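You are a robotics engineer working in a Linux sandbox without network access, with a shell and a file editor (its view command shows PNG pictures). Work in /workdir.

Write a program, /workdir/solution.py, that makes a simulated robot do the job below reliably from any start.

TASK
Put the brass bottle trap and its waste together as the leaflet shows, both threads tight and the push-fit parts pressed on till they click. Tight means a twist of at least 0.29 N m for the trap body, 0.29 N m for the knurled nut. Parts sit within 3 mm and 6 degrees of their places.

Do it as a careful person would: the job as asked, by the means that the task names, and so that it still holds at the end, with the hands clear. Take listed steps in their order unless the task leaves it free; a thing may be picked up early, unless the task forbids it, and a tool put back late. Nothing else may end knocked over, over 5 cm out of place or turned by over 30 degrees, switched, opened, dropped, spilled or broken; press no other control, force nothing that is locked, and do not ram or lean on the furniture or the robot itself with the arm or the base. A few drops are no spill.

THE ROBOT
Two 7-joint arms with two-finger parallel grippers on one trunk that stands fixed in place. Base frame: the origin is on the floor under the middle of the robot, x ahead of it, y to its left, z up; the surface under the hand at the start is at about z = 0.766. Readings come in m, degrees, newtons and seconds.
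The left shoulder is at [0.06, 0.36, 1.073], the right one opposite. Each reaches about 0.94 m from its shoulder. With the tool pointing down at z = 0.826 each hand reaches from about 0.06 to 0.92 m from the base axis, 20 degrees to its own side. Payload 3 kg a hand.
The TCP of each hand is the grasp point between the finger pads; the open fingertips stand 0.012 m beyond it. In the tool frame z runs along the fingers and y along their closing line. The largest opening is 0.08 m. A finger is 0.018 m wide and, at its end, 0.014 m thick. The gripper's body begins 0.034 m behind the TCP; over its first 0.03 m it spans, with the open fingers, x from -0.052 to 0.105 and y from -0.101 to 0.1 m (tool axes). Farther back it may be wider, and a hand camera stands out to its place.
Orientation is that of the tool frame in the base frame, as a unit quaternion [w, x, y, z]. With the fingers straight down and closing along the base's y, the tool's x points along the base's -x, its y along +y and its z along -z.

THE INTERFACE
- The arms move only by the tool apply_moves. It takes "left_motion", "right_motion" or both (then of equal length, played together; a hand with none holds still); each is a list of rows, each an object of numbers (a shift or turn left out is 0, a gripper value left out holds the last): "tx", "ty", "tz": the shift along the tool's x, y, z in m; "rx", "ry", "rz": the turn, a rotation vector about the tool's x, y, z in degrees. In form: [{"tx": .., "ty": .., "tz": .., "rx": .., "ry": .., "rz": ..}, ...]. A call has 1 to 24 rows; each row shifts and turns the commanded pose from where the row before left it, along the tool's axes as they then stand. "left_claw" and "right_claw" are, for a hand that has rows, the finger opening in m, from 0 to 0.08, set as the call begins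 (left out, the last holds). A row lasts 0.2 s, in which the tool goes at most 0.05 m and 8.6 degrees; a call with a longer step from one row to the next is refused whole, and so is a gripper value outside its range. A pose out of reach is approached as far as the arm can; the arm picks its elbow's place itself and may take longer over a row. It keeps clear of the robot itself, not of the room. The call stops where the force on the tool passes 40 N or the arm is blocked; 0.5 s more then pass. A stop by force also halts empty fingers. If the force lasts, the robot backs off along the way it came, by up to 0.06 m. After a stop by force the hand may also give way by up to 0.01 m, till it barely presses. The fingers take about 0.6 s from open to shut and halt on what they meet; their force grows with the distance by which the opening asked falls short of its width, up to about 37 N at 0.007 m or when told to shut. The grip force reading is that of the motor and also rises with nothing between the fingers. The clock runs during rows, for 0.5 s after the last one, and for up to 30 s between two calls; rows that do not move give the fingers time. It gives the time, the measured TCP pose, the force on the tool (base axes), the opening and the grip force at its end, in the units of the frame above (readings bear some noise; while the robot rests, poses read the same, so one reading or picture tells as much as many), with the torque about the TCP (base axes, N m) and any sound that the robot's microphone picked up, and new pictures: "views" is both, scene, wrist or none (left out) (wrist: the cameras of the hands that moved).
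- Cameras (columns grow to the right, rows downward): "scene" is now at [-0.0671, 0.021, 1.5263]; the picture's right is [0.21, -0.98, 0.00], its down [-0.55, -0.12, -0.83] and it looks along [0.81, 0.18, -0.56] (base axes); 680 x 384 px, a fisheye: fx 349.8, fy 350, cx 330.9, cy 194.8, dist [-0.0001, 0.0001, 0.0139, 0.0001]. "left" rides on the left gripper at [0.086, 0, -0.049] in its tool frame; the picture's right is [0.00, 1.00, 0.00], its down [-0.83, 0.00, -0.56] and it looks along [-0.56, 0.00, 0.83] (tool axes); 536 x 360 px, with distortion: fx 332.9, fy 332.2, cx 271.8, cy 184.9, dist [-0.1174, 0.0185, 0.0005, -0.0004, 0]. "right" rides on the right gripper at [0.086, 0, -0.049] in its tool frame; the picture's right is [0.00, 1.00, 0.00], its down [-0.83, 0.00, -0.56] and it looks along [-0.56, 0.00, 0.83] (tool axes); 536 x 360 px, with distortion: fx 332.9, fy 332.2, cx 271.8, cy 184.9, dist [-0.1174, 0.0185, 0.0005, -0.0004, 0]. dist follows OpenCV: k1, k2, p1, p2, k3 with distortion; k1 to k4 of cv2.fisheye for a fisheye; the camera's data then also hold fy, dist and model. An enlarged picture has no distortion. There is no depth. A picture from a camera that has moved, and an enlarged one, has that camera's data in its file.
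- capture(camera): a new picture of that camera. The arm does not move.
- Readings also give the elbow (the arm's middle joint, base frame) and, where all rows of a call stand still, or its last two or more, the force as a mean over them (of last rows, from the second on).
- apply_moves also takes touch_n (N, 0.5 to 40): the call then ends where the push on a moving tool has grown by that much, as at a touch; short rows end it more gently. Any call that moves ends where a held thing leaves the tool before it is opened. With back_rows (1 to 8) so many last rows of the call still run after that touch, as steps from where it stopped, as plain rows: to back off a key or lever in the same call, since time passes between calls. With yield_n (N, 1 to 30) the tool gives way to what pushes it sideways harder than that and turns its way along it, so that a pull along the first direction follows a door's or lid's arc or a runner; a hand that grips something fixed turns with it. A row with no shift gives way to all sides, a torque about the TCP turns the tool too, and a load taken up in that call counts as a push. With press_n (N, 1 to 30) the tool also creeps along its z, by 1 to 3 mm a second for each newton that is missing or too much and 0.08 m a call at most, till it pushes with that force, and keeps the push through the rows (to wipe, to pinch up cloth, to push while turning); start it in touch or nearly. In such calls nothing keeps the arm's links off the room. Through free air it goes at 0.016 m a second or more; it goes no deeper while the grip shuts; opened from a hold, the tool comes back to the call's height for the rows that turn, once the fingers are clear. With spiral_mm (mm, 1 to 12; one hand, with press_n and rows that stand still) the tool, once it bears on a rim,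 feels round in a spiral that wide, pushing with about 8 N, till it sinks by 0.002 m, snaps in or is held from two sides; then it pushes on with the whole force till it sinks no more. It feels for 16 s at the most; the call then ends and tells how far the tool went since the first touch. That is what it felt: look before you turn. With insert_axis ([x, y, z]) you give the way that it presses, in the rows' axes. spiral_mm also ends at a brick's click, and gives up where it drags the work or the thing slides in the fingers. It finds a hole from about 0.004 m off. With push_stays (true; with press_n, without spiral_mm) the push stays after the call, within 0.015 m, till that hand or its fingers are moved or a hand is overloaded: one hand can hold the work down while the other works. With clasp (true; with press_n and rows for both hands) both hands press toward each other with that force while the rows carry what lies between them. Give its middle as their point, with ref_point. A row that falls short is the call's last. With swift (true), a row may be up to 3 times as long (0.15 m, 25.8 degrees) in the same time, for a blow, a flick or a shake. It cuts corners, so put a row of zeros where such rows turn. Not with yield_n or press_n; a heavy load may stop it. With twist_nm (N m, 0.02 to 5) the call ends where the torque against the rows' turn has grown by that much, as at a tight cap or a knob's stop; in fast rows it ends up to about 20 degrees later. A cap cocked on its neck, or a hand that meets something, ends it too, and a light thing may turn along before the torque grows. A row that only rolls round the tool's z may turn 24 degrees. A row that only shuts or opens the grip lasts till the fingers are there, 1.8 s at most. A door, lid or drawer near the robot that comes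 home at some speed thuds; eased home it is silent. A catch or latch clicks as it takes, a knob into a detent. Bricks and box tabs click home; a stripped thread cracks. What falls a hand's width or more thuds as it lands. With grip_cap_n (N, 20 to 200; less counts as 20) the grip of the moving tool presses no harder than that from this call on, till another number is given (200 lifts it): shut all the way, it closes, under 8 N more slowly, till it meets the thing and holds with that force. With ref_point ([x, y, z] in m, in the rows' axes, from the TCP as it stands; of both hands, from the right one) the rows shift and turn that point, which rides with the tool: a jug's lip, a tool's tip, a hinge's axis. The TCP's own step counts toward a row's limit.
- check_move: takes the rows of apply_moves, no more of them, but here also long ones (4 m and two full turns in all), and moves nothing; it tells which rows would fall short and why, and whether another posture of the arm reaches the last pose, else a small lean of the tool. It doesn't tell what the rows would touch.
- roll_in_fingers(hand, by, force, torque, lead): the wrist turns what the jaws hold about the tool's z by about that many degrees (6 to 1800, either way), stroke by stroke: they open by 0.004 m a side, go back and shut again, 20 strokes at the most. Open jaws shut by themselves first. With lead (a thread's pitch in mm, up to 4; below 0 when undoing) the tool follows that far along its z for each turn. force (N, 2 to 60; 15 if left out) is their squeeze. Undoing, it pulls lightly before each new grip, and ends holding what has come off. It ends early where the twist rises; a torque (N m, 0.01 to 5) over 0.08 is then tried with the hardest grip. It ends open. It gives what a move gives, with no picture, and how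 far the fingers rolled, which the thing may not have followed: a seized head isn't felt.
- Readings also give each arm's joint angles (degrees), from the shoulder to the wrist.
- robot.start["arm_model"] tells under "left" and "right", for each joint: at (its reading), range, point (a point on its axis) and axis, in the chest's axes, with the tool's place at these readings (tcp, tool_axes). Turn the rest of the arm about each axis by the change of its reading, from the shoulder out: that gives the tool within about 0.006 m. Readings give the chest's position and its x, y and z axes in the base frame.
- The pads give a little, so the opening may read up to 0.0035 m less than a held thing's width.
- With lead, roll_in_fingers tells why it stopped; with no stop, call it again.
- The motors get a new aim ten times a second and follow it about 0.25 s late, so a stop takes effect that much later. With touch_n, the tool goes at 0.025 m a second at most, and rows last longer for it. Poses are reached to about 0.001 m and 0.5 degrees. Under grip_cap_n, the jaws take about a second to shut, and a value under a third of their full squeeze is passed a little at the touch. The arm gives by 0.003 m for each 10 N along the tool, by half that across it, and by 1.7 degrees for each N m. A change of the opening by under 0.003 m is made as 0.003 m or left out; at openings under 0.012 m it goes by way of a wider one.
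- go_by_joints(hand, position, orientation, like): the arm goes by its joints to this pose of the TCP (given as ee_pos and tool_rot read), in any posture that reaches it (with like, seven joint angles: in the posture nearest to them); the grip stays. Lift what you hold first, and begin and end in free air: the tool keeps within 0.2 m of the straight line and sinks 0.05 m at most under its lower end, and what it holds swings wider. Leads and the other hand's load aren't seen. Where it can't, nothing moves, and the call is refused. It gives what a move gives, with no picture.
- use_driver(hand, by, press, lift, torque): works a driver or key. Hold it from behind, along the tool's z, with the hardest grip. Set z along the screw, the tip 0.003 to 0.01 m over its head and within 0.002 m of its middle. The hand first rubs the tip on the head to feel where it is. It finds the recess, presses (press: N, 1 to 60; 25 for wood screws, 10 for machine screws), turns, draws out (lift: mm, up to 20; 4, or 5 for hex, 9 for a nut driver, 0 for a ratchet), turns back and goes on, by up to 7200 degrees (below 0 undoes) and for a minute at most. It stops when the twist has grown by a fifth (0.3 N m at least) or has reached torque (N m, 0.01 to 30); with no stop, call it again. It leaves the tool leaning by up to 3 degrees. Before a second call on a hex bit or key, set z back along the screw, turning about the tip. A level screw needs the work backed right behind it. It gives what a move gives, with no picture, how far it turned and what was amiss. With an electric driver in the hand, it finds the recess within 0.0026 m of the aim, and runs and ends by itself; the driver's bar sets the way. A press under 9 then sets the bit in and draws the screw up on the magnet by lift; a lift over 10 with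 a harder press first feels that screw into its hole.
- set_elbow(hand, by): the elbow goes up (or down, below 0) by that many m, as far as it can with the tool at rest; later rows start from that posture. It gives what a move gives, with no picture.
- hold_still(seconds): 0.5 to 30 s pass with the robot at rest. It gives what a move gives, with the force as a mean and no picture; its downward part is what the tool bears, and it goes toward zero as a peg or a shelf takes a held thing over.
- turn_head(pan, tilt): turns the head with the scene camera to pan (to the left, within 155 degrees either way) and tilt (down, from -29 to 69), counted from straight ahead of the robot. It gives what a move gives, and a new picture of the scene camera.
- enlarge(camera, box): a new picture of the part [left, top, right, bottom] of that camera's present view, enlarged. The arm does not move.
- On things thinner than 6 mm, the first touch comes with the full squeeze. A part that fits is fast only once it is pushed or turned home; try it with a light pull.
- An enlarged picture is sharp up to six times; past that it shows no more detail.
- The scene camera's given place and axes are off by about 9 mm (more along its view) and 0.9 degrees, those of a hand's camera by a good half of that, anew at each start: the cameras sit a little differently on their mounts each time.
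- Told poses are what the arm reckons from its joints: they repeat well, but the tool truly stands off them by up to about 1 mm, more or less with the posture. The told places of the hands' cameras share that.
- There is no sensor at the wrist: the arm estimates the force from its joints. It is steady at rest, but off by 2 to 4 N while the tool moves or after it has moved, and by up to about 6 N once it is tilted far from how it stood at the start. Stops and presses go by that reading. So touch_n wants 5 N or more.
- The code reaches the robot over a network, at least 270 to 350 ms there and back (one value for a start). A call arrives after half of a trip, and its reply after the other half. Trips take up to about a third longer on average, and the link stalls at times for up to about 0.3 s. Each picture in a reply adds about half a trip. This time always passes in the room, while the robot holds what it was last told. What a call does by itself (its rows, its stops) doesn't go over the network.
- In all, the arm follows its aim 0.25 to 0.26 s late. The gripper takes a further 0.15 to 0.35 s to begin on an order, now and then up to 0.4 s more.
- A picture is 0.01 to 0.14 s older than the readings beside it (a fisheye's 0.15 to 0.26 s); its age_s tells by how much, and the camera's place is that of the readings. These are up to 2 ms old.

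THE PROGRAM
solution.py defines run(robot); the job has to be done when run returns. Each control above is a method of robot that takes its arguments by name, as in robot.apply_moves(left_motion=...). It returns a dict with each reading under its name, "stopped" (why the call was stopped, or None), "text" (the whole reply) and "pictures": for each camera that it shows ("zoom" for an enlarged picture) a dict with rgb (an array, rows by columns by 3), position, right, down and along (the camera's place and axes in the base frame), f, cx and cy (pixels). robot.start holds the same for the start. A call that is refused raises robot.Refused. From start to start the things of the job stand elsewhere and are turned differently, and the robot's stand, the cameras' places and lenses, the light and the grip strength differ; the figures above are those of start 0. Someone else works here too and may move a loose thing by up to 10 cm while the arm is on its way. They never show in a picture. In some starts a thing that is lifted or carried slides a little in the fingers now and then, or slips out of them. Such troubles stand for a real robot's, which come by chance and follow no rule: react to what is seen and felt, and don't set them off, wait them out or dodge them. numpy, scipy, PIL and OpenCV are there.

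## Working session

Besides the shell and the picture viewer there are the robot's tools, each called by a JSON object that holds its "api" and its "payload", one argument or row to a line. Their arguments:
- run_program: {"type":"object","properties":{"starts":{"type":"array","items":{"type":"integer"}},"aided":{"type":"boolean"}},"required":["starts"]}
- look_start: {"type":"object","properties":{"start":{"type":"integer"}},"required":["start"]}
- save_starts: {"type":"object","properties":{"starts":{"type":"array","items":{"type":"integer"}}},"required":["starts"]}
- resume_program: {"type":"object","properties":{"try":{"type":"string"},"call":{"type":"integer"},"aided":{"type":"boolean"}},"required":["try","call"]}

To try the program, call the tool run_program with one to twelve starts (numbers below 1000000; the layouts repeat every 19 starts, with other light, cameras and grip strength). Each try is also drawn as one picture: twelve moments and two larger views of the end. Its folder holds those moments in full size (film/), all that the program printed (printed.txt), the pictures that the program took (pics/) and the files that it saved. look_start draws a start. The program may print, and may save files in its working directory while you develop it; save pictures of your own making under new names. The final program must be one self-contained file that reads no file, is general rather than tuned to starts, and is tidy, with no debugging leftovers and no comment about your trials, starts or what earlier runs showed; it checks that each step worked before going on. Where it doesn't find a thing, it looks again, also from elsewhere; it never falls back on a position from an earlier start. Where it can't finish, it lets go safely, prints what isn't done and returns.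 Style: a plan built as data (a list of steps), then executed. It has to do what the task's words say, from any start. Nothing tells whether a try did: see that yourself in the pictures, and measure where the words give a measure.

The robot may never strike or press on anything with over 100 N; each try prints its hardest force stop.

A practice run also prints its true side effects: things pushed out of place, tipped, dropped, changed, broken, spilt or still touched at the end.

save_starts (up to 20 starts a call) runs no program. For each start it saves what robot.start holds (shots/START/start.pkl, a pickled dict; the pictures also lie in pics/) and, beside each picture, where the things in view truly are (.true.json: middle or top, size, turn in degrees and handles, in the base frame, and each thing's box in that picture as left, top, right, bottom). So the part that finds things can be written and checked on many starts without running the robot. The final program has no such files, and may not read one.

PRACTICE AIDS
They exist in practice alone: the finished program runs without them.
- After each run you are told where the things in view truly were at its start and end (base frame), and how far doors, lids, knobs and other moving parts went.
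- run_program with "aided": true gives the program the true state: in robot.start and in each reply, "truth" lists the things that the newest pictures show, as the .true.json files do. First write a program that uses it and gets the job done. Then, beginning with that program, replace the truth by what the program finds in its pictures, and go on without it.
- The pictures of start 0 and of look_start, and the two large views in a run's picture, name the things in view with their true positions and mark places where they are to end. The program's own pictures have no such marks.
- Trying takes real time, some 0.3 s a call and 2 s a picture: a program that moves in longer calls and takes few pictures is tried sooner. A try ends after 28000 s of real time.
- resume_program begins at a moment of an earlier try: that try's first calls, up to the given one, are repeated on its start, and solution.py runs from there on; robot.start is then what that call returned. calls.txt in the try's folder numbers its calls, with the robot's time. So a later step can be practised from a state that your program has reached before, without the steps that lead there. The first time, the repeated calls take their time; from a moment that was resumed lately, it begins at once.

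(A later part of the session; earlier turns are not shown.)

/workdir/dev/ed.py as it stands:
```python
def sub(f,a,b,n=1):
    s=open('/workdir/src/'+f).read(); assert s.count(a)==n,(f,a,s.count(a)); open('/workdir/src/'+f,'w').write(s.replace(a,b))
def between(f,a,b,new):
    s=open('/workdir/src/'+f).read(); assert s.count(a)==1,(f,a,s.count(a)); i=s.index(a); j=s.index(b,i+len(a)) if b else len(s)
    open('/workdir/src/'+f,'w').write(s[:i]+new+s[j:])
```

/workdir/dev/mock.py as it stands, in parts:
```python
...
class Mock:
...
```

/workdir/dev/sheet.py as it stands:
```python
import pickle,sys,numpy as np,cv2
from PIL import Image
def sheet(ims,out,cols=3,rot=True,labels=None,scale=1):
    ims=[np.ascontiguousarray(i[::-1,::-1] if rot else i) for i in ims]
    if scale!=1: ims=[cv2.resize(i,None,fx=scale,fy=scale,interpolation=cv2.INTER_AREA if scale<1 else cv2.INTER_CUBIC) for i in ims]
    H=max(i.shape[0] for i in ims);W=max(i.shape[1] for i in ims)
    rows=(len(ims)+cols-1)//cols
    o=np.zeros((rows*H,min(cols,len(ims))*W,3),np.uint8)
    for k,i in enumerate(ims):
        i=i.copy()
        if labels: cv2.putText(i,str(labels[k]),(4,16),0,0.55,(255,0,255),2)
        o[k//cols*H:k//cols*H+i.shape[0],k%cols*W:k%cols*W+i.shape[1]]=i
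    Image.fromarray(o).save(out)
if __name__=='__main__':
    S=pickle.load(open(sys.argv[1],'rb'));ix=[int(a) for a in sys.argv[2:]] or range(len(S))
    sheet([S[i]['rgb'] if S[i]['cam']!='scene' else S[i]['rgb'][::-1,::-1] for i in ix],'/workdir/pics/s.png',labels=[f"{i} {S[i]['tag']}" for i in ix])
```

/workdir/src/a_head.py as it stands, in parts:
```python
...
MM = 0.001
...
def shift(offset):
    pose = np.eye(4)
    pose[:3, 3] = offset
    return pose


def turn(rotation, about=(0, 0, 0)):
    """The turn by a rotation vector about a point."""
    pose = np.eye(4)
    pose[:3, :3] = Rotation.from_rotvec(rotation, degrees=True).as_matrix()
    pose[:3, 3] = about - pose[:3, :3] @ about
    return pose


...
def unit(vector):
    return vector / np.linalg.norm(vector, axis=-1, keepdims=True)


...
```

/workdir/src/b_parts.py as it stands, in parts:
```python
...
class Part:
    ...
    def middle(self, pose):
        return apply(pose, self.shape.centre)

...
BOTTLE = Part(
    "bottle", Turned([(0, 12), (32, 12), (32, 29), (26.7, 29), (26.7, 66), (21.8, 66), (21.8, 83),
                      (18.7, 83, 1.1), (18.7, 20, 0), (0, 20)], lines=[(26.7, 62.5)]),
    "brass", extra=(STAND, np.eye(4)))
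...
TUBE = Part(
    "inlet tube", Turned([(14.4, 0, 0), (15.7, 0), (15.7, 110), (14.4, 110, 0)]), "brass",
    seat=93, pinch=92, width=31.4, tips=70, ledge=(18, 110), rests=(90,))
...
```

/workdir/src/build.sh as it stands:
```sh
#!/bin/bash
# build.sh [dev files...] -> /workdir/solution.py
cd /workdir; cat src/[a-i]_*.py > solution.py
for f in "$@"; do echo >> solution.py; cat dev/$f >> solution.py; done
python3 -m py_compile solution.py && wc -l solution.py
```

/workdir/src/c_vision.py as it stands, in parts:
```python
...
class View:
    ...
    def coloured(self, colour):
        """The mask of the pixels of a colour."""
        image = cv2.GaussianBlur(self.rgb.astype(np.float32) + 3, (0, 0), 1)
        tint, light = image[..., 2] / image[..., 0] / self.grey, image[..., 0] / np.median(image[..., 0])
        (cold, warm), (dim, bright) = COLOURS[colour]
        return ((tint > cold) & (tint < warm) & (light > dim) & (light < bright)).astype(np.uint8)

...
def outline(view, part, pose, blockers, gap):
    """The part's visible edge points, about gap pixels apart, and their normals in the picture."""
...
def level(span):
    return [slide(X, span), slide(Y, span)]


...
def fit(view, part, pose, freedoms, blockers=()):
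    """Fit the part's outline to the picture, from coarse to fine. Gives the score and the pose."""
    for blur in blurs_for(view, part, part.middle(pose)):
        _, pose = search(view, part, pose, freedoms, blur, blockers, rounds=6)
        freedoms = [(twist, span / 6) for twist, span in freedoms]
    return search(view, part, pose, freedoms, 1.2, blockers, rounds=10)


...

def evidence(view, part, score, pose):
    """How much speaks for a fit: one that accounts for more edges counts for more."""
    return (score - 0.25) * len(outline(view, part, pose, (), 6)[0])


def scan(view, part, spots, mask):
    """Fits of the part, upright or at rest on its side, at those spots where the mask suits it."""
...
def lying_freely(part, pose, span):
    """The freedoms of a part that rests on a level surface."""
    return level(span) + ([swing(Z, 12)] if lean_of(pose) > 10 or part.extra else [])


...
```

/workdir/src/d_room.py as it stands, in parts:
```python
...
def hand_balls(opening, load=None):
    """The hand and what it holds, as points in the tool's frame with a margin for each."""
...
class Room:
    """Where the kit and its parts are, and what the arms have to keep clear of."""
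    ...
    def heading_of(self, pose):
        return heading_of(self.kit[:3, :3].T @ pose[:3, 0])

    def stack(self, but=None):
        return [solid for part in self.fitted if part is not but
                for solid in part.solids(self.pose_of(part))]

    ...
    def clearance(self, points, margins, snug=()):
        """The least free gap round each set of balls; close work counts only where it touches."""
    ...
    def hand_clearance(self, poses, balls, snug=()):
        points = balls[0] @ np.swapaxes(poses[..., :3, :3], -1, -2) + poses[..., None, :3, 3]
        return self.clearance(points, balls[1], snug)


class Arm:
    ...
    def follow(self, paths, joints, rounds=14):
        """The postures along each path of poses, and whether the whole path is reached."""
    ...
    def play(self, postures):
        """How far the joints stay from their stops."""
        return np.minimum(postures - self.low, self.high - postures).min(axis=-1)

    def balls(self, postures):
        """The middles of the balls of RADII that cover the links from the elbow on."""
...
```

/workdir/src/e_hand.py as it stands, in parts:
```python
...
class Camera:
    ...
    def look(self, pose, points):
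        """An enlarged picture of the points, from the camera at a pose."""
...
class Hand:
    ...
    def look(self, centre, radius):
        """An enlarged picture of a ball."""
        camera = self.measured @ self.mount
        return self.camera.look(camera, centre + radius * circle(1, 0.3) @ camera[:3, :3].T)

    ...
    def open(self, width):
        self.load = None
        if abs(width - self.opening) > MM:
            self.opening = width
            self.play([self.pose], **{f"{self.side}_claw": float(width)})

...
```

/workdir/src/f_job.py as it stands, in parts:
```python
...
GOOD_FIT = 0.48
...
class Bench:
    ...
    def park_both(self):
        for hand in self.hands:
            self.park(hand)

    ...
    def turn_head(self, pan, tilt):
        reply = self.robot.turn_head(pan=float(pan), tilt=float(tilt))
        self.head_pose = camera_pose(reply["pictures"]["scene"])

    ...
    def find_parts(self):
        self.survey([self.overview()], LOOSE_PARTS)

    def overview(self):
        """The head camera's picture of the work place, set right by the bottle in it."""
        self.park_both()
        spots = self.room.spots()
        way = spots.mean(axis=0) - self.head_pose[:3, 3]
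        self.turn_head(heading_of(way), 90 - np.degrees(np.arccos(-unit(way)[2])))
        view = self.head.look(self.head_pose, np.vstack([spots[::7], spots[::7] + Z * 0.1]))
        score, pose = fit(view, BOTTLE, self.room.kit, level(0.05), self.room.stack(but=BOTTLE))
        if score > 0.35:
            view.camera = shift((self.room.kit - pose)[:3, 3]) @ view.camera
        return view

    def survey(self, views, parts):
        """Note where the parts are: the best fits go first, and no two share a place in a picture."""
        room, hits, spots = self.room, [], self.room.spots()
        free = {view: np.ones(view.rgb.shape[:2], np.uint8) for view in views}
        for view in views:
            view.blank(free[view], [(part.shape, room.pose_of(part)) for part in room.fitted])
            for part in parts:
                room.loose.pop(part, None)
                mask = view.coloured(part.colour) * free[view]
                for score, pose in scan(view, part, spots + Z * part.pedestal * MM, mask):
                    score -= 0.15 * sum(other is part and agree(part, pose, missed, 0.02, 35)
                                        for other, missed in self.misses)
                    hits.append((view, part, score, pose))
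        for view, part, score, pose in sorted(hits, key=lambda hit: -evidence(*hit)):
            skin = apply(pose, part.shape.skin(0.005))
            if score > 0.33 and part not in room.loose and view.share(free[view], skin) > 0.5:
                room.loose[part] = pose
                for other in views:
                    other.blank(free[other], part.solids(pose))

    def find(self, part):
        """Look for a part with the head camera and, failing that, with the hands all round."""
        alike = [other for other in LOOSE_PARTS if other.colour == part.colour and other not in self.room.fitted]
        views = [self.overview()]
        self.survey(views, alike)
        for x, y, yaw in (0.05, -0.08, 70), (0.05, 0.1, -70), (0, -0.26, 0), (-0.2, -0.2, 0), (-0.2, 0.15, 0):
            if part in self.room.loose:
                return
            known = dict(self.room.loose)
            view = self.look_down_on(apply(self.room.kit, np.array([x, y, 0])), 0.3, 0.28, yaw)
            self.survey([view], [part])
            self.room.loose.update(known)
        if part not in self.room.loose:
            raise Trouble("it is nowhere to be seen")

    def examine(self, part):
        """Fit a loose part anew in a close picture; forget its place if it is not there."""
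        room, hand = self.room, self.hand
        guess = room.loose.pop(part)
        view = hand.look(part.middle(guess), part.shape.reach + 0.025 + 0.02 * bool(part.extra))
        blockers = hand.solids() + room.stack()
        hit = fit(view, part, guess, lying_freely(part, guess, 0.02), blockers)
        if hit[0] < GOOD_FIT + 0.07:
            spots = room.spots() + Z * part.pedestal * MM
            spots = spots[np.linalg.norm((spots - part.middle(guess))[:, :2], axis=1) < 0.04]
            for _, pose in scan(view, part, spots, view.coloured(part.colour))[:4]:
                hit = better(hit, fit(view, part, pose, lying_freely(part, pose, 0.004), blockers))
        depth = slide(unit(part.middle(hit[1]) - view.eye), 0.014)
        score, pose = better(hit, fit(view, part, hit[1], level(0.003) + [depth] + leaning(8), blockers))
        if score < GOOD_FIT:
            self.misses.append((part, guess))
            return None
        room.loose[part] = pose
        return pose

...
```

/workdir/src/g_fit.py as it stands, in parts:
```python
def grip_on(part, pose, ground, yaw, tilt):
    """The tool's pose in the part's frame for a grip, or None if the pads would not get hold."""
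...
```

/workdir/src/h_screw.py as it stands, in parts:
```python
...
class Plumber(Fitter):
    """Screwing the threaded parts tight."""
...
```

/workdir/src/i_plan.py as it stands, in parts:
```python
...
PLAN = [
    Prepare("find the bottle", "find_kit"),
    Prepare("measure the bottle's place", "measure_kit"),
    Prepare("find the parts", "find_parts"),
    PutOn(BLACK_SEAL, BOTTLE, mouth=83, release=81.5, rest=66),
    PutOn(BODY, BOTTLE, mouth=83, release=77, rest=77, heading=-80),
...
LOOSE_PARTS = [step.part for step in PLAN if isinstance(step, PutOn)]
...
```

View /workdir/pics/s.png

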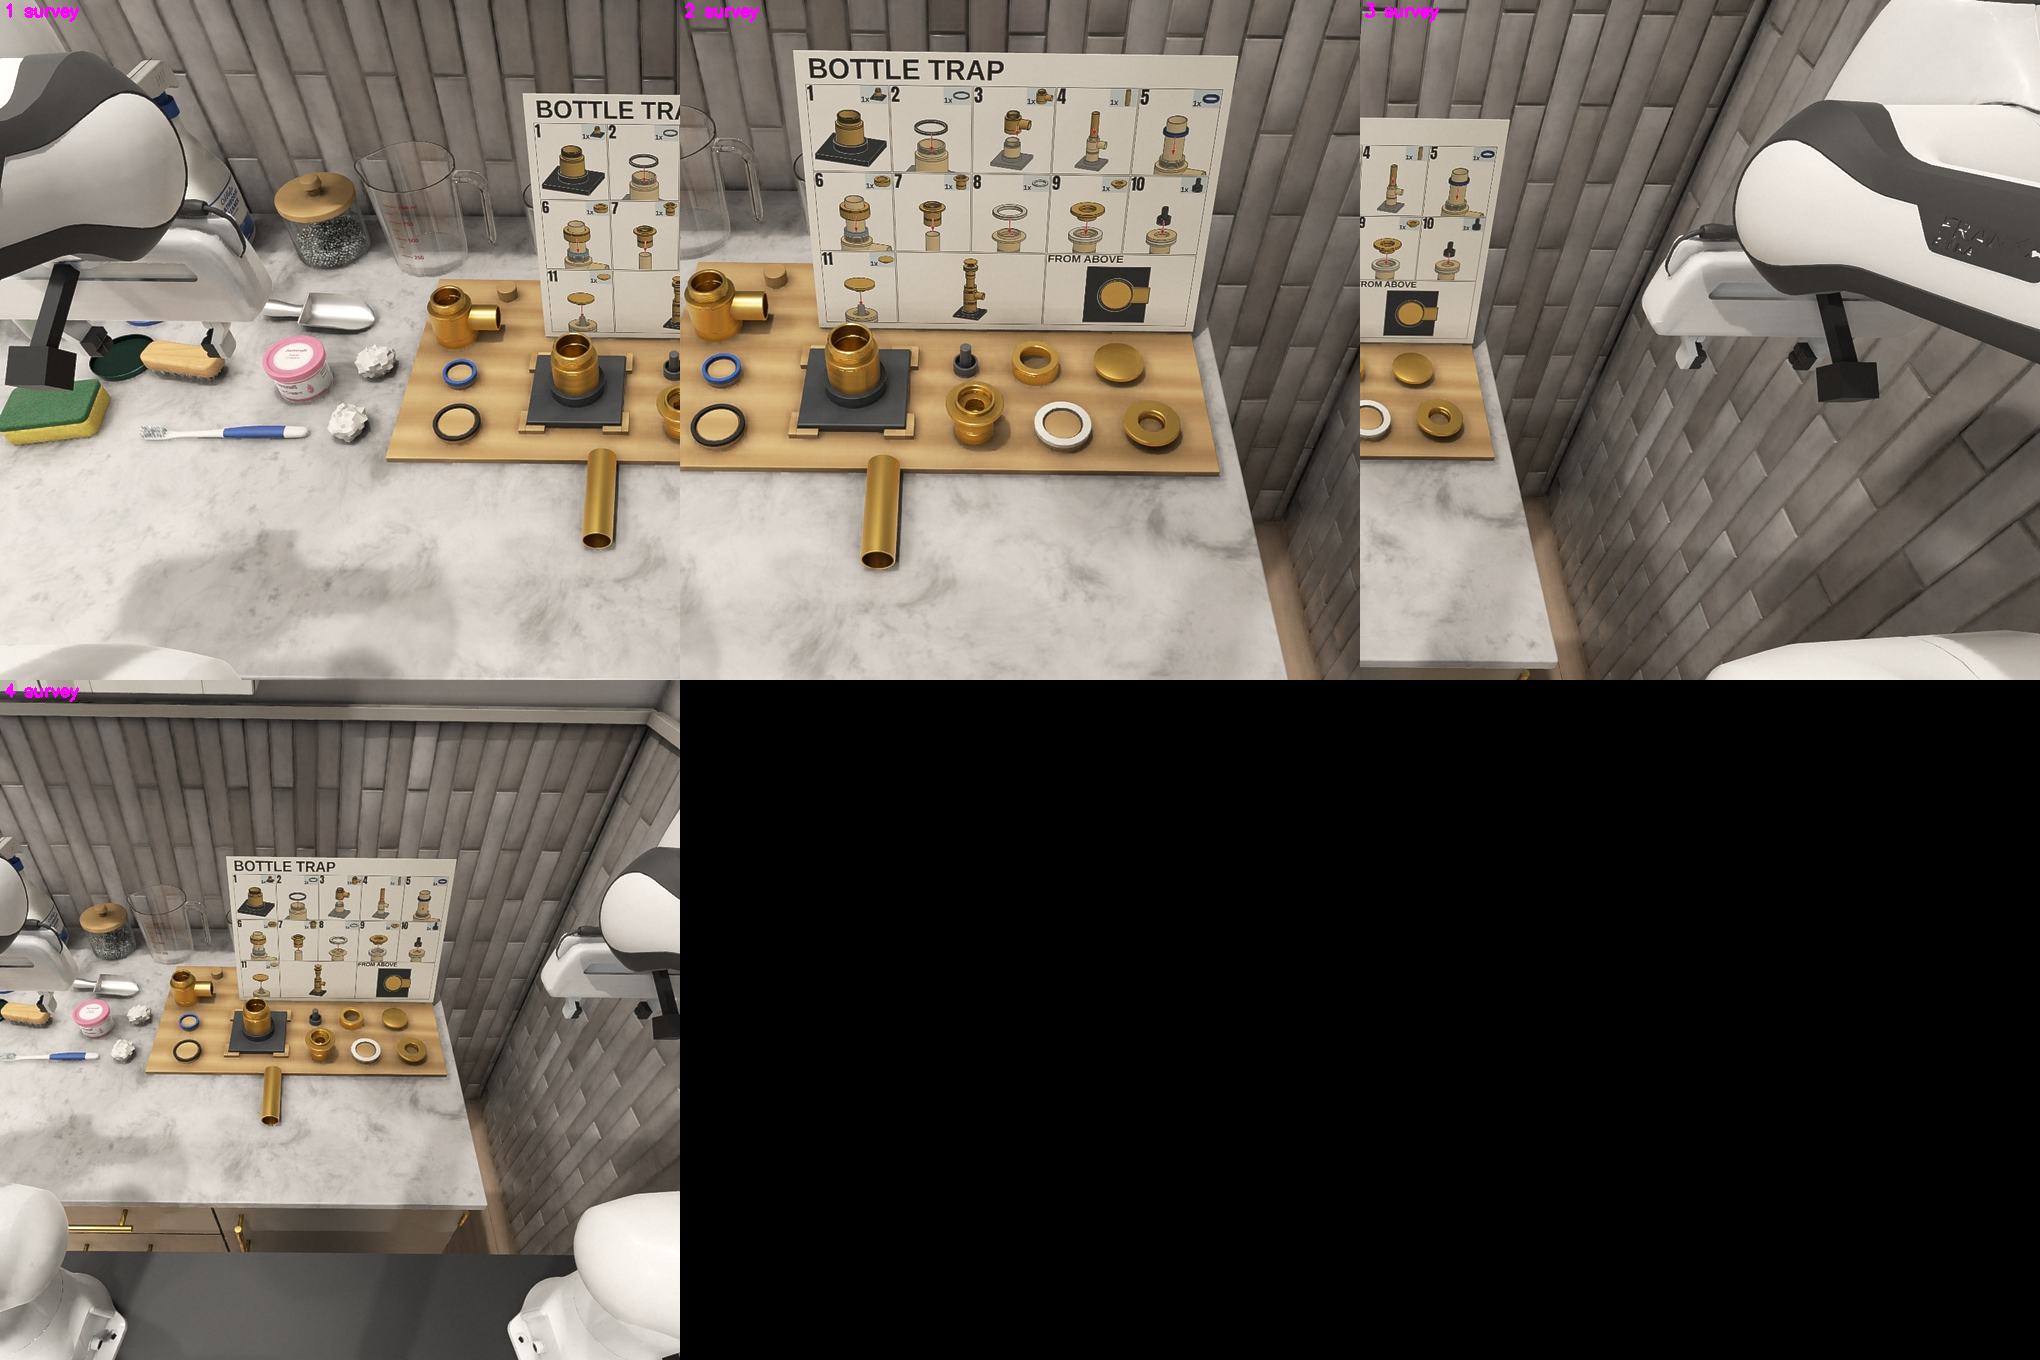

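```bash
cd /workdir/dev; python3 - <<'E'
from ed import *
sub('c_vision.py','''def evidence(view, part, score, pose):''','''def evidence(view, part, score, pose, blockers=()):''')
sub('c_vision.py','''len(outline(view, part, pose, (), 6)[0])''','''len(outline(view, part, pose, blockers, 6)[0])''')
sub('f_job.py','self.survey([self.overview()], LOOSE_PARTS)','self.survey(self.overview(), LOOSE_PARTS)')
sub('f_job.py','''        views = [self.overview()]
        self.survey(views, alike)
''','''        self.survey(self.overview(), alike)
''')
between('f_job.py','    def overview(','    def survey(','''    def overview(self):
        """The head camera's pictures of the four quarters of the work place, set right by the bottle."""
        self.park_both()
        spots = self.room.spots()[::7]
        way = spots.mean(axis=0) - self.head_pose[:3, 3]
        self.turn_head(heading_of(way), 90 - np.degrees(np.arccos(-unit(way)[2])))
        offsets = (spots - self.room.kit[:3, 3] + [0.06, 0.025, 0])[:, :2]
        quarters = [spots[(offsets * side > -0.06).all(axis=1)] for side in itertools.product((1, -1), repeat=2)]
        views = [self.head.look(self.head_pose, np.vstack([quarter, quarter + Z * 0.1])) for quarter in quarters]
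        score, pose = fit(views[0], BOTTLE, self.room.kit, level(0.05), self.room.stack(but=BOTTLE))
        for view in views if score > 0.35 else ():
            view.camera = shift((self.room.kit - pose)[:3, 3]) @ view.camera
        return views

''')
between('f_job.py','''        hit = fit(view, part, guess, lying_freely(part, guess, 0.02), blockers)''','''        depth = slide''','''        hits = [fit(view, part, guess, lying_freely(part, guess, 0.02), blockers)]
        if hits[0][0] < GOOD_FIT + 0.07 or part.extra:
            spots = room.spots() + Z * part.pedestal * MM
            spots = spots[np.linalg.norm((spots - part.middle(guess))[:, :2], axis=1) < 0.04]
            hits += [fit(view, part, pose, lying_freely(part, pose, 0.004), blockers)
                     for _, pose in scan(view, part, spots, view.coloured(part.colour))[:3]]
        hit = max(hits, key=lambda hit: evidence(view, part, *hit, blockers))
''')
sub('f_job.py','''        if score < GOOD_FIT:
''','''        if score < GOOD_FIT or any(np.linalg.norm(other.middle(place) - part.middle(pose)) < 0.02
                                   for other, place in room.loose.items()):
''')
E
cd ..; src/build.sh; cd dev; (timeout 570 python3 mock.py 0 > /tmp/o1 2>&1 & timeout 570 python3 mock.py 9 > /tmp/o2 2>&1; wait); cat /tmp/o1 /tmp/o2
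```

```text
1553 solution.py
find the bottle                                    True sim 8 calls 4 cpu 15 kit [ 15.068  -7.929 -12.   ]
measure the bottle's place                         True sim 50 calls 26 cpu 40 kit [-0.008  0.073 -0.4  ]
find the parts                                     True sim 58 calls 33 cpu 131 kit [-0.008  0.073 -0.4  ]
  mock: gripped black seal left dy 0.07 tool lean 0 q [ 14.  19.   0. 143.  -0.  18. -30.]
  mock: released black seal off 0.04 lean 0.9 z 81.5
put the black seal on the bottle                   True sim 85 calls 51 cpu 147 kit [-0.099 -0.007 -0.4  ]
  mock: gripped trap body left dy -0.08 tool lean 0 q [ 18.  32. -12. 110.  10.  39. -30.]
  mock: released trap body off 0.26 lean 0.6 z 77.0
put the trap body on the bottle                    True sim 112 calls 69 cpu 178 kit [ 0.18  -0.074 -0.4  ]
screw the trap body tight                          True sim 200 calls 109 cpu 192 kit [ 0.206  0.085 -0.4  ]
Trying to put the inlet tube on the trap body: there is no way to grip it
Trying to put the inlet tube on the trap body: there is no way to grip it
Trying to put the inlet tube on the trap body: there is no way to grip it
Trying to put the inlet tube on the trap body: there is no way to grip it
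Trying to put the inlet tube on the trap body: there is no way to grip it
put the inlet tube on the trap body                False sim 200 calls 109 cpu 206 kit [ 0.206  0.085 -0.4  ]
take the hands clear                               True sim 203 calls 110 cpu 206 kit [ 0.206  0.085 -0.4  ]
Not done: put the inlet tube on the trap body; put the blue washer on the inlet tube; put the knurled nut on the inlet tube; screw the knurled nut tight; put the waste body on the inlet tube till it clicks; put the white seal on the waste body; put the flange on the waste body till it clicks; put the hair catcher on the flange; put the dome on the hair catcher till it clicks
turned [np.float64(1089.9999997000002), 0] body heading -90.08363205508002
find the bottle                                    True sim 8 calls 4 cpu 15 kit [ 21.338  -0.923 -12.   ]
measure the bottle's place                         True sim 49 calls 26 cpu 40 kit [-0.03   0.059 -0.4  ]
find the parts                                     True sim 58 calls 33 cpu 131 kit [-0.03   0.059 -0.4  ]
  mock: gripped black seal left dy 0.13 tool lean 0 q [ 16.  31.   1. 121.  -1.  28. -27.]
  mock: released black seal off 0.19 lean 0.9 z 81.5
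put the black seal on the bottle                   True sim 85 calls 51 cpu 147 kit [-0.059 -0.026 -0.4  ]
  mock: gripped trap body left dy -0.08 tool lean 0 q [ 21.  50. -15.  79.  15.  53. -28.]
  mock: released trap body off 0.12 lean 0.4 z 77.0
put the trap body on the bottle                    True sim 112 calls 69 cpu 179 kit [ 0.151 -0.001 -0.4  ]
  !! out of reach [0.683 0.075 0.918]
  !! row hand 51.1 arm 86.6 play 0 [-0.    -0.     0.143]
  !! out of reach [0.683 0.075 0.917]
  !! row hand 52.0 arm 86.7 play 0 [-0.    -0.     0.142]
  !! out of reach [0.683 0.075 0.917]
  !! row hand 51.2 arm 86.7 play 0 [-0.    -0.     0.142]
  !! out of reach [0.683 0.075 0.917]
  !! row hand 51.7 arm 86.6 play 0 [-0.    -0.     0.142]
  !! out of reach [0.683 0.075 0.917]
  !! row hand 56.1 arm 86.5 play 0 [-0.    -0.     0.142]
  !! out of reach [0.683 0.075 0.917]
  !! row hand 63.8 arm 86.4 play 0 [-0.    -0.     0.142]
  !! out of reach [0.683 0.075 0.917]
  !! row hand 74.1 arm 86.3 play 0 [-0.    -0.     0.142]
  !! out of reach [0.683 0.075 0.917]
  !! row hand 87.8 arm 86.2 play 0 [-0.    -0.     0.142]
  !! out of reach [0.683 0.075 0.917]
  !! row hand 100.0 arm 86.1 play 0 [-0.    -0.     0.142]
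  !! out of reach [0.683 0.075 0.917]
  !! row hand 100.0 arm 86.1 play 0 [-0.    -0.     0.142]
  !! out of reach [0.683 0.075 0.917]
  !! row hand 100.0 arm 86.0 play 0 [-0.    -0.     0.142]
  !! out of reach [0.683 0.075 0.917]
  !! row hand 95.5 arm 86.0 play 0 [-0.    -0.     0.142]
  !! out of reach [0.683 0.075 0.917]
  !! row hand 77.7 arm 85.9 play 0 [-0.    -0.     0.142]
  !! out of reach [0.683 0.075 0.917]
  !! row hand 65.0 arm 85.9 play 0 [-0.    -0.     0.142]
  !! out of reach [0.683 0.075 0.917]
  !! row hand 56.9 arm 85.8 play 0 [-0.    -0.     0.142]
  !! out of reach [0.683 0.075 0.917]
  !! row hand 51.9 arm 85.8 play 0 [-0.    -0.     0.142]
  !! out of reach [0.683 0.075 0.916]
  !! row hand 50.7 arm 85.7 play 0 [-0.    -0.     0.141]
  !! out of reach [0.683 0.075 0.916]
  !! out of reach [0.683 0.075 0.916]
  !! row hand 52.0 arm 86.6 play 3 [-0.    -0.     0.142]
  !! out of reach [0.683 0.075 0.917]
  !! row hand 51.2 arm 86.5 play 0 [-0.    -0.     0.142]
  !! out of reach [0.683 0.075 0.917]
  !! row hand 51.7 arm 86.5 play 0 [-0.    -0.     0.142]
  !! out of reach [0.683 0.075 0.917]
  !! row hand 56.1 arm 86.4 play 0 [-0.    -0.     0.142]
  !! out of reach [0.683 0.075 0.917]
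  !! row hand 63.8 arm 86.3 play 0 [-0.    -0.     0.142]
  !! out of reach [0.683 0.075 0.917]
  !! row hand 74.1 arm 86.3 play 0 [-0.    -0.     0.142]
  !! out of reach [0.683 0.075 0.917]
  !! row hand 87.8 arm 86.2 play 0 [-0.    -0.     0.142]
  !! out of reach [0.683 0.075 0.917]
  !! row hand 100.0 arm 86.1 play 0 [-0.    -0.     0.142]
  !! out of reach [0.683 0.075 0.917]
  !! row hand 100.0 arm 86.1 play 0 [-0.    -0.     0.142]
  !! out of reach [0.683 0.075 0.917]
  !! row hand 100.0 arm 86.0 play 0 [-0.    -0.     0.142]
  !! out of reach [0.683 0.075 0.917]
  !! row hand 95.5 arm 86.0 play 0 [-0.    -0.     0.142]
  !! out of reach [0.683 0.075 0.917]
  !! row hand 77.7 arm 85.9 play 0 [-0.    -0.     0.142]
  !! out of reach [0.683 0.075 0.917]
  !! row hand 65.0 arm 85.9 play 0 [-0.    -0.     0.142]
  !! out of reach [0.683 0.075 0.917]
  !! row hand 56.9 arm 85.8 play 0 [-0.    -0.     0.142]
  !! out of reach [0.683 0.075 0.917]
  !! row hand 51.9 arm 85.8 play 0 [-0.    -0.     0.142]
  !! out of reach [0.683 0.075 0.916]
  !! row hand 50.7 arm 85.7 play 0 [-0.    -0.     0.141]
  !! out of reach [0.683 0.075 0.916]
  !! out of reach [0.683 0.075 0.916]
screw the trap body tight                          True sim 170 calls 95 cpu 193 kit [-0.176 -0.068 -0.4  ]
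  mock: gripped inlet tube left dy -0.04 tool lean 60 q [ -15.   63.   33.   70. -147.    7.  -65.]
  !! out of reach [0.858 0.185 1.045]
  mock: released inlet tube off 2.37 lean 0.1 z 93.0
put the inlet tube on the trap body                True sim 207 calls 116 cpu 211 kit [ 0.161  0.237 -0.4  ]
  mock: gripped blue washer left dy -0.07 tool lean 0 q [ 18.  42.  -6. 101.   7.  38.  38.]
  mock: released blue washer off 0.25 lean 1.1 z 163.0
put the blue washer on the inlet tube              True sim 240 calls 135 cpu 233 kit [ 0.147 -0.06  -0.4  ]
  mock: gripped knurled nut right dy -0.13 tool lean 0 q [20. 49. -0. 88.  0. 43.  5.]
  mock: released knurled nut off 0.21 lean 0.3 z 161.0
put the knurled nut on the inlet tube              True sim 273 calls 154 cpu 254 kit [-0.009  0.19  -0.4  ]
  !! row hand 100.0 arm -12.9 play 58 [-0.051 -0.023  0.169]
screw the knurled nut tight                        True sim 423 calls 222 cpu 287 kit [ 0.384  0.187 -0.4  ]
  !! row hand 100.0 arm -24.7 play 55 [-0.071 -0.033  0.181]
  !! row hand 100.0 arm -33.4 play 53 [-0.091 -0.042  0.192]
  !! row hand 100.0 arm -29.7 play 53 [-0.091 -0.042  0.226]
  !! row hand 100.0 arm -20.6 play 53 [-0.091 -0.042  0.259]
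  !! row hand 100.0 arm -9.1 play 54 [-0.091 -0.042  0.292]
  mock: gripped waste body right dy -0.13 tool lean 0 q [ 23.  38.   6. 103.  -5.  39. -28.]
  mock: released waste body off 0.24 lean 0.2 z 187.0
put the waste body on the inlet tube till it clicks True sim 459 calls 244 cpu 312 kit [-0.665 -0.354 -0.4  ]
  mock: gripped white seal right dy -0.00 tool lean 0 q [ 17.  37.   3. 109.  -3.  34. -39.]
  mock: released white seal off 0.30 lean 0.8 z 235.5
put the white seal on the waste body               True sim 488 calls 263 cpu 328 kit [-0.27  -0.047 -0.4  ]
  mock: gripped flange right dy -0.14 tool lean 0 q [ 14.  33.  -1. 118.   1.  29. -18.]
  mock: released flange off 0.16 lean 0.3 z 225.0
put the flange on the waste body till it clicks    True sim 519 calls 283 cpu 347 kit [ 0.622  1.141 -0.4  ]
  mock: gripped hair catcher right dy -0.12 tool lean 15 q [ -0.  70.  44.  59. -32.  75.  51.]
  mock: released hair catcher off 0.13 lean 0.4 z 225.0
put the hair catcher on the flange                 True sim 554 calls 304 cpu 369 kit [-0.179  0.023 -0.4  ]
  mock: gripped dome right dy -0.11 tool lean 0 q [16. 45. -3. 96.  3. 40. 11.]
  mock: released dome off 0.12 lean 0.5 z 251.0
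put the dome on the hair catcher till it clicks    True sim 585 calls 324 cpu 384 kit [-0.009  0.035 -0.4  ]
take the hands clear                               True sim 588 calls 325 cpu 384 kit [-0.009  0.035 -0.4  ]
The trap is put together.
turned [np.float64(1092.0000013999995), np.float64(1089.9999970715492)] body heading -91.99171180056585
```

```bash
cd /workdir/dev; grep -n -i "tube" e4.py e5.py | cut -c1-260; cat room.py | head -30 | cut -c1-220; python3 - <<'E'
import json,glob
d=json.load(open(glob.glob('/workdir/shots/0/pics/*scene.true.json')[0]))
for t in (d if isinstance(d,list) else d.get('things',d)):
    print(t['name'],[round(a-b,3) for a,b in zip(t.get('centre',t.get('top')),(.583,.125,.775))],t['size'],t.get('yaw'),t.get('foot_top_z'))
E
```

```text
e4.py:33:        d.mv(h,P(.08,.14,1.0),R,claw=0.05);at(h,p,R,0.05);print(d.st[h+'_joint angles']);shut(h);zm(h,'tube')
e4.py:36:        down(h,24,0.002,touch_n=7,tag='tube in')
e4.py:37:        if not d.st['stopped']: down(h,24,0.002,touch_n=7,tag='tube in')
e4.py:38:        push(h,'tube');d.rows(h,[dict(tx=0)],claw=0.05)
e4.py:39:        d.mv(h,d.pose(h)[0]+[0,0,0.06],R);tr('inlet tube','trap body')
e4.py:46:        zm(h,'blue');d.rows(h,[dict(tx=0)],claw=0.052);d.mv(h,b+[0,0,.02],R);tr('blue washer','inlet tube')
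e4.py:52:        zm(h,'nut');d.rows(h,[dict(tx=0)],claw=0.065);d.mv(h,b+[0,0,.02],R);tr('blue washer','inlet tube','knurled nut')
e5.py:64:    HOME={'black seal':(-.055,.135),'blue washer':(.022,.145),'trap body':(.1,.1645),'inlet tube':(.175,.11),'hair catcher':(.035,-.115),'knurled nut':(.037,-.19),'waste body':(-.05,-.125),'white seal':(-.05,-.215),'waste flange':(-.05,-.305),'waste d
e5.py:65:    GRIP={'black seal':(.8005,.016),'blue washer':(.7955,.052),'trap body':(.8415,.06),'inlet tube':(.867,.05),'hair catcher':(.808,.035),'knurled nut':(.7905,.065),'waste body':(.820,.075),'white seal':(.8005,.018),'waste flange':(.7965,.072),'waste 
e5.py:69:        d.mv(h,np.r_[p[:2],zz],R,claw=w);d.mv(h,p+[0,0,.08],R,still=1);r=look(h,p-[0,0,.012],name,0.13 if 'tube' in name or 'trap' in name else .085);t=where(r,name)
e5.py:109:        R=ori(-20,35);d.mv(h,P(.05,.12,1.0),R);g=pick(h,'inlet tube',R,z=1.035);over(h,'tube',g,.912+g[2]-.775,R)
e5.py:110:        down(h,24,.0022,touch_n=10,tag='tube');down(h,20,.001,touch_n=30,tag='tube push');after(h,.05,'inlet tube')
e5.py:111:        d.mv(h,P(0,.1,1.04),V);g=pick(h,'blue washer',z=1.025);over(h,'blue',g,.978+g[2]-.783);down(h,24,.002,touch_n=12,tag='blue');after(h,.052,'blue washer','inlet tube',up=.1)
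e5.py:153:            if h=='left' and 'inlet tube' in T:
e5.py:154:                p=np.array(T['inlet tube']['centre']);d.mv(h,np.r_[p[:2]-[.06*(p[2]>.8),0],.97],ori(-15,12),still=1);look(h,p,'inlet tube',.15)
e5.py:157:    k=tuple(B);odd=any(T[n]['tilt']>5 for n in('inlet tube','hair catcher') if n in T)
import sys; sys.path.insert(0,'dev')
from devlib import *
def ray(p,u,v):
    x=np.array([(u-p['cx'])/p['f'],(v-p['cy'])/p.get('fy',p['f'])])
    if p.get('model')=='fisheye': x=cv2.fisheye.undistortPoints(x[None,None],np.eye(3),p['dist'])[0,0]
    d=x[0]*p['right']+x[1]*p['down']+p['along'];return d/np.linalg.norm(d)
def hit(p,u,v,ax,val):
    d=ray(p,u,v);return p['position']+d*(val-p['position'][ax])/d[ax]
def sc(s): return pickle.load(open(f'shots/{s}/start.pkl','rb'))['pictures']['scene']
B={0:(.583,.125),1:(.583,.075),5:(.683,.025),9:(.683,.075),17:(.633,.075),6:(.683,.125),4:(.583,.075),13:(.583,.025),7:(.583,.025)}
def rel(s,P): return (P-np.r_[B[s],0]).round(3)
print('counter front right',rel(5,hit(sc(5),1142-680,1002-768,2,.766)),rel(1,hit(sc(1),1131-680,278,2,.766)))
print('counter back',rel(7,hit(sc(7),950-680,105,2,.766)),rel(13,hit(sc(13),945-680,105,2,.766)))
print('floor/right wall',rel(5,hit(sc(5),1146-680,1030-768,2,0)),rel(6,hit(sc(6),502,340,2,0)),rel(1,hit(sc(1),1138-680,305,2,0)))
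for xb in (0.33,0.35,0.37):
  print('rail corner',rel(17,hit(sc(17),567,182,0,B[17][0]+xb)),'cupboard front-bottom-right',rel(17,hit(sc(17),1043-680,934-768,0,B[17][0]+xb-0.15)))
S=pickle.load(open('runs/003_start0/pics/006_zoom.json'.replace('runs/003_start0/pics/006_zoom.json','runs/004_start0/shots.pkl'),'rb'))
import json
p={k:(np.array(v) if isinstance(v,list) else v) for k,v in json.load(open('runs/003_start0/pics/006_zoom.json')).items()}
print('leaflet top right',rel(0,hit(p,1292-680,83,1,-0.245)),'bottom right',rel(0,hit(p,1272-680,497,2,0.775)))
black seal [-0.055, 0.135, 0.01] [0.053, 0.053, 0.005] -90.0 [0.783, 0.788]
inlet tube [0.175, 0.11, 0.055] [0.031, 0.031, 0.11] -90.0 [0.775, 0.885]
blue washer [0.022, 0.145, 0.011] [0.039, 0.039, 0.007] -90.0 [0.783, 0.79]
white seal [-0.05, -0.215, 0.011] [0.057, 0.057, 0.006] -90.0 [0.783, 0.789]
hair catcher [0.035, -0.115, 0.018] [0.026, 0.026, 0.036] -90.0 [0.775, 0.811]
trap body [0.1, 0.149, 0.033] [0.084, 0.053, 0.066] -90.0 [0.775, 0.841]
knurled nut [0.037, -0.19, 0.009] [0.049, 0.049, 0.019] -90.0 [0.775, 0.794]
waste body [-0.05, -0.125, 0.025] [0.057, 0.057, 0.05] -90.0 [0.775, 0.825]
waste flange [-0.05, -0.305, 0.009] [0.057, 0.057, 0.018] -90.0 [0.775, 0.793]
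waste dome [0.037, -0.28, 0.008] [0.054, 0.054, 0.017] -90.0 [0.775, 0.792]
bottle trap leaflet [0.152, -0.16, 0.148] [0.42, 0.115, 0.296] -90.0 [0.775, 1.071]
lid [0.017, 0.335, 0.039] [0.072, 0.072, 0.01] -90.0 [0.809, 0.819]
wad of toilet paper [-0.053, 0.263, 0.008] [0.052, 0.038, 0.037] 8.0 [0.761, 0.806]
wad of toilet paper [0.041, 0.253, 0.01] [0.047, 0.046, 0.04] 121.0 [0.758, 0.812]
bottle trap board [0.055, -0.08, 0.004] [0.58, 0.31, 0.027] -90.0 [0.766, 0.793]
face cream jar [0.017, 0.335, 0.016] [0.064, 0.064, 0.049] -90.0 [0.766, 0.815]
```

```bash
cd /workdir/dev; cat > t_plan.py <<'E'
import sys
args=sys.argv[1:]
exec(open('/workdir/dev/mock.py').read().split("if __name__")[0])
def setup(n,upto,opts={}):
    m=Mock(n,dict(opts));p=Plumber(m);p.room=Room(shift(m.B));p.room.loose={k:v for k,v in m.P.items() if k is not BOTTLE}
    for s in PLAN:
        if s is upto: break
        if isinstance(s,PutOn): p.room.loose.pop(s.part);p.room.fitted[s.part]=shift(Z*s.rest*MM)@turn(Z*-90)
        if isinstance(s,Screw): p.room.fitted[s.part]=shift(Z*s.part.seat*MM)@turn(Z*-90)
    return m,p
if __name__=='__main__':
  step=PLAN[6]
  m,p=setup(0,step);part=TUBE;room=p.room;pose=room.loose[part]
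  for tilt in (0,15,30,45,60):
    for yaw in range(-60,61,15):
        g=grip_on(part,pose,.775,yaw+90,tilt)
        if g is None: print(tilt,yaw,None);continue
        tool=pose@g;path=np.array([tool @ shift(-Z * 0.08), tool @ shift(-Z * 0.03), tool, shift(Z * 0.04) @ tool])
        gap=room.hand_clearance(path,hand_balls(.045),(part,))
        arm=p.hands[0].arm;q,ok=arm.follow(np.tile(path,(24,1,1,1)),arm.seeds,35);pl=arm.play(q).min(1)*ok;ag=room.clearance(arm.balls(q),arm.RADII).min(1);i=(np.minimum(pl,ag*1e3)).argmax()
        print(tilt,yaw,(gap*1e3).round(),'play %.0f arm gap %.0f'%(pl[i],ag[i]*1e3),q[i,2].round())
E
python3 t_plan.py
```

```text
0 -60 [  2. -11. -18.  -5.] play 50 arm gap -2 [ 39.  49. -37.  86.  33.  56. -67.]
0 -45 [  7.  -6. -18.  -0.] play 0 arm gap -1 [  19.   73.  -54.   35. -111.  -33. -209.]
0 -30 [ -0. -13. -18.  -9.] play 0 arm gap 3 [  24.   76.  -73.   34. -104.  -33. -209.]
0 -15 [-12. -26. -35. -23.] play 44 arm gap -2 [-26.  55.  49.  85. -45.  61.  18.]
0 0 [-28. -46. -46. -43.] play 56 arm gap -2 [ 24.  43. -17.  87.  15.  52.   2.]
0 15 [-39. -43. -45. -43.] play 55 arm gap -2 [ -5.  44.  19.  87. -17.  52.  34.]
0 30 [-38. -43. -48. -43.] play 51 arm gap -2 [-16.  48.  33.  86. -30.  55.  56.]
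0 45 [-39. -39. -39. -39.] play 45 arm gap -2 [ 46.  54. -47.  85.  43.  60.  33.]
0 60 [-23. -23. -23. -23.] play 49 arm gap -2 [10. 42.  0. 88. -0. 51. 70.]
15 -60 [ 21.  -7. -25.  -5.] play 59 arm gap 32 [ 25.  40. -19.  95.  37.  42. -76.]
15 -45 [ 25.   1. -22.  -0.] play 61 arm gap 28 [ 15.  38.  -6.  99.  22.  33. -52.]
15 -30 [ 32.   5. -16.   3.] play 62 arm gap 23 [ 18.  37.  -9. 101.  20.  30. -35.]
15 -15 [ 19.  -8. -23. -10.] play 61 arm gap 17 [ 23.  38. -14. 101.  19.  28. -18.]
15 0 [  4. -25. -43. -29.] play 59 arm gap 10 [ 35.  40. -26. 101.  26.  29.  -5.]
15 15 [-21. -42. -45. -42.] play 62 arm gap 2 [ 18.  37.  -8. 101.  -4.  29.  30.]
15 30 [-37. -46. -49. -44.] play 0 arm gap -5 [ -41.   72.   74.   93.  -88.   71. -209.]
15 45 [-45. -53. -52. -49.] play 0 arm gap 57 [-164.   99.  -57.    6.  -93.   37. -209.]
15 60 [-51. -52. -41. -45.] play 0 arm gap 40 [  -3.   99. -163.  174. -110.  145. -209.]
30 -60 [ 23.  -8. -34.  -5.] play 61 arm gap 23 [ 15.  38.  -8. 100.  54.  35. -94.]
30 -45 [ 29.  -3. -23.  -0.] play 48 arm gap 30 [ -9.  38.  20. 107.  25.  15. -63.]
30 -30 [ 38.  10. -12.   6.] play 40 arm gap 30 [ -6.  37.  18. 110.  12.   7. -36.]
30 -15 [ 33.   6. -14.  -3.] play 36 arm gap 30 [  7.  36.   4. 111.   6.   3. -12.]
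30 0 [ 21.  -9. -33. -18.] play 37 arm gap 24 [ 22.  37. -12. 111.   2.   4.  12.]
30 15 [  4. -34. -45. -42.] play 43 arm gap 12 [ 24.  37. -16. 108. -26.  10.  53.]
30 30 [-23. -47. -52. -46.] play 0 arm gap -1 [ -31.   52.   52.  100.  -88.   51. -209.]
30 45 [-44. -54. -54. -53.] play 0 arm gap -15 [ -29.   54.   54.   96.  -86.   62. -209.]
30 60 [-54. -53. -53. -53.] play 0 arm gap -30 [ -27.   59.   58.   90.  -85.   74. -209.]
45 -60 [  2. -22. -36.  -4.] play 0 arm gap 18 [  63.   99.  -98.  123. -164.  119.  -85.]
45 -45 [  5.  -7. -22.  -4.] play 48 arm gap 16 [  -7.   38.   20.  104.   78.   15. -112.]
45 -30 [ 22.  13. -11.   5.] play 54 arm gap 23 [  38.   41.  -30.  104.  110.   25. -108.]
45 -15 [31. 17. -5.  6.] play 20 arm gap 21 [   8.   41.    8.   90.  142.   -4. -146.]
45 0 [ 27.   4. -23.  -9.] play 14 arm gap 24 [ 32.  42. -24. 115.  -7. -18.  27.]
45 15 [ 10. -21. -45. -34.] play 9 arm gap 18 [ -18.   41.   31.  104. -107.   30.  110.]
45 30 [ -6. -47. -51. -47.] play 7 arm gap 6 [ 28.  38. -19. 104. -72.  20. 112.]
45 45 [-35. -54. -54. -53.] play 0 arm gap -9 [  -6.   42.   26.   99.  -85.   52. -209.]
45 60 [-54. -54. -54. -52.] play 0 arm gap -26 [ -11.   50.   39.   91.  -84.   71. -209.]
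60 -60 None
60 -45 None
60 -30 None
60 -15 None
60 0 None
60 15 None
60 30 None
60 45 None
60 60 None
```

```bash
cd /workdir/dev; python3 - <<'E'
import json,glob,pickle,collections
import numpy as np
BB={(0,2):(.583,.125),(1,4,10):(.583,.075),(3,):(.583,-.025),(5,11):(.683,.025),(6,12):(.683,.125),(7,13,16):(.583,.025),(8,14,17):(.633,.075),(9,15,18):(.683,.075)}
D=collections.defaultdict(set)
for n in range(19):
    B=[v for k,v in BB.items() if n in k][0]
    for f in glob.glob(f'/workdir/shots/{n}/pics/*.true.json'):
        d=json.load(open(f))
        for t in (d if isinstance(d,list) else d.get('things',d)):
            c=t.get('centre',t.get('top'));D[t['name']].add((round(c[0]-B[0],2),round(c[1]-B[1],2),tuple(t['size'])))
for k,v in D.items(): print(k,len(v),list(v)[:3])
E
python3 sheet.py ../runs/016_start1/shots.pkl 1 18 15 39
```

```text
black seal 2 [(-0.05, 0.14, (0.053, 0.053, 0.005)), (-0.06, 0.14, (0.053, 0.053, 0.005))]
inlet tube 3 [(0.18, 0.11, (0.031, 0.031, 0.11)), (0.17, 0.11, (0.031, 0.031, 0.11)), (-0.15, -0.04, (0.031, 0.031, 0.11))]
blue washer 2 [(0.02, 0.15, (0.039, 0.039, 0.007)), (0.02, 0.14, (0.039, 0.039, 0.007))]
white seal 2 [(-0.05, -0.21, (0.057, 0.057, 0.006)), (-0.05, -0.22, (0.057, 0.057, 0.006))]
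hair catcher 5 [(0.03, -0.12, (0.026, 0.026, 0.036)), (0.04, -0.12, (0.026, 0.026, 0.036)), (0.04, -0.11, (0.026, 0.026, 0.036))]
trap body 1 [(0.1, 0.15, (0.084, 0.053, 0.066))]
knurled nut 1 [(0.04, -0.19, (0.049, 0.049, 0.019))]
waste body 1 [(-0.05, -0.12, (0.057, 0.057, 0.05))]
waste flange 2 [(-0.05, -0.31, (0.057, 0.057, 0.018)), (-0.05, -0.3, (0.057, 0.057, 0.018))]
waste dome 1 [(0.04, -0.28, (0.054, 0.054, 0.017))]
bottle trap leaflet 1 [(0.15, -0.16, (0.42, 0.115, 0.296))]
lid 2 [(0.02, 0.33, (0.072, 0.072, 0.01)), (0.02, 0.34, (0.072, 0.072, 0.01))]
wad of toilet paper 2 [(0.04, 0.25, (0.047, 0.046, 0.04)), (-0.05, 0.26, (0.052, 0.038, 0.037))]
bottle trap board 2 [(0.06, -0.08, (0.58, 0.31, 0.027)), (0.05, -0.08, (0.58, 0.31, 0.027))]
face cream jar 2 [(0.02, 0.33, (0.064, 0.064, 0.049)), (0.02, 0.34, (0.064, 0.064, 0.049))]
trap bottle 1 [(0.0, 0.0, (0.11, 0.11, 0.083))]
measuring jug 1 [(0.27, 0.22, (0.173, 0.12, 0.145))]
salts scoop 1 [(0.13, 0.35, (0.149, 0.049, 0.03))]
toothbrush 2 [(-0.06, 0.4, (0.19, 0.015, 0.017)), (-0.06, 0.41, (0.19, 0.015, 0.017))]
```

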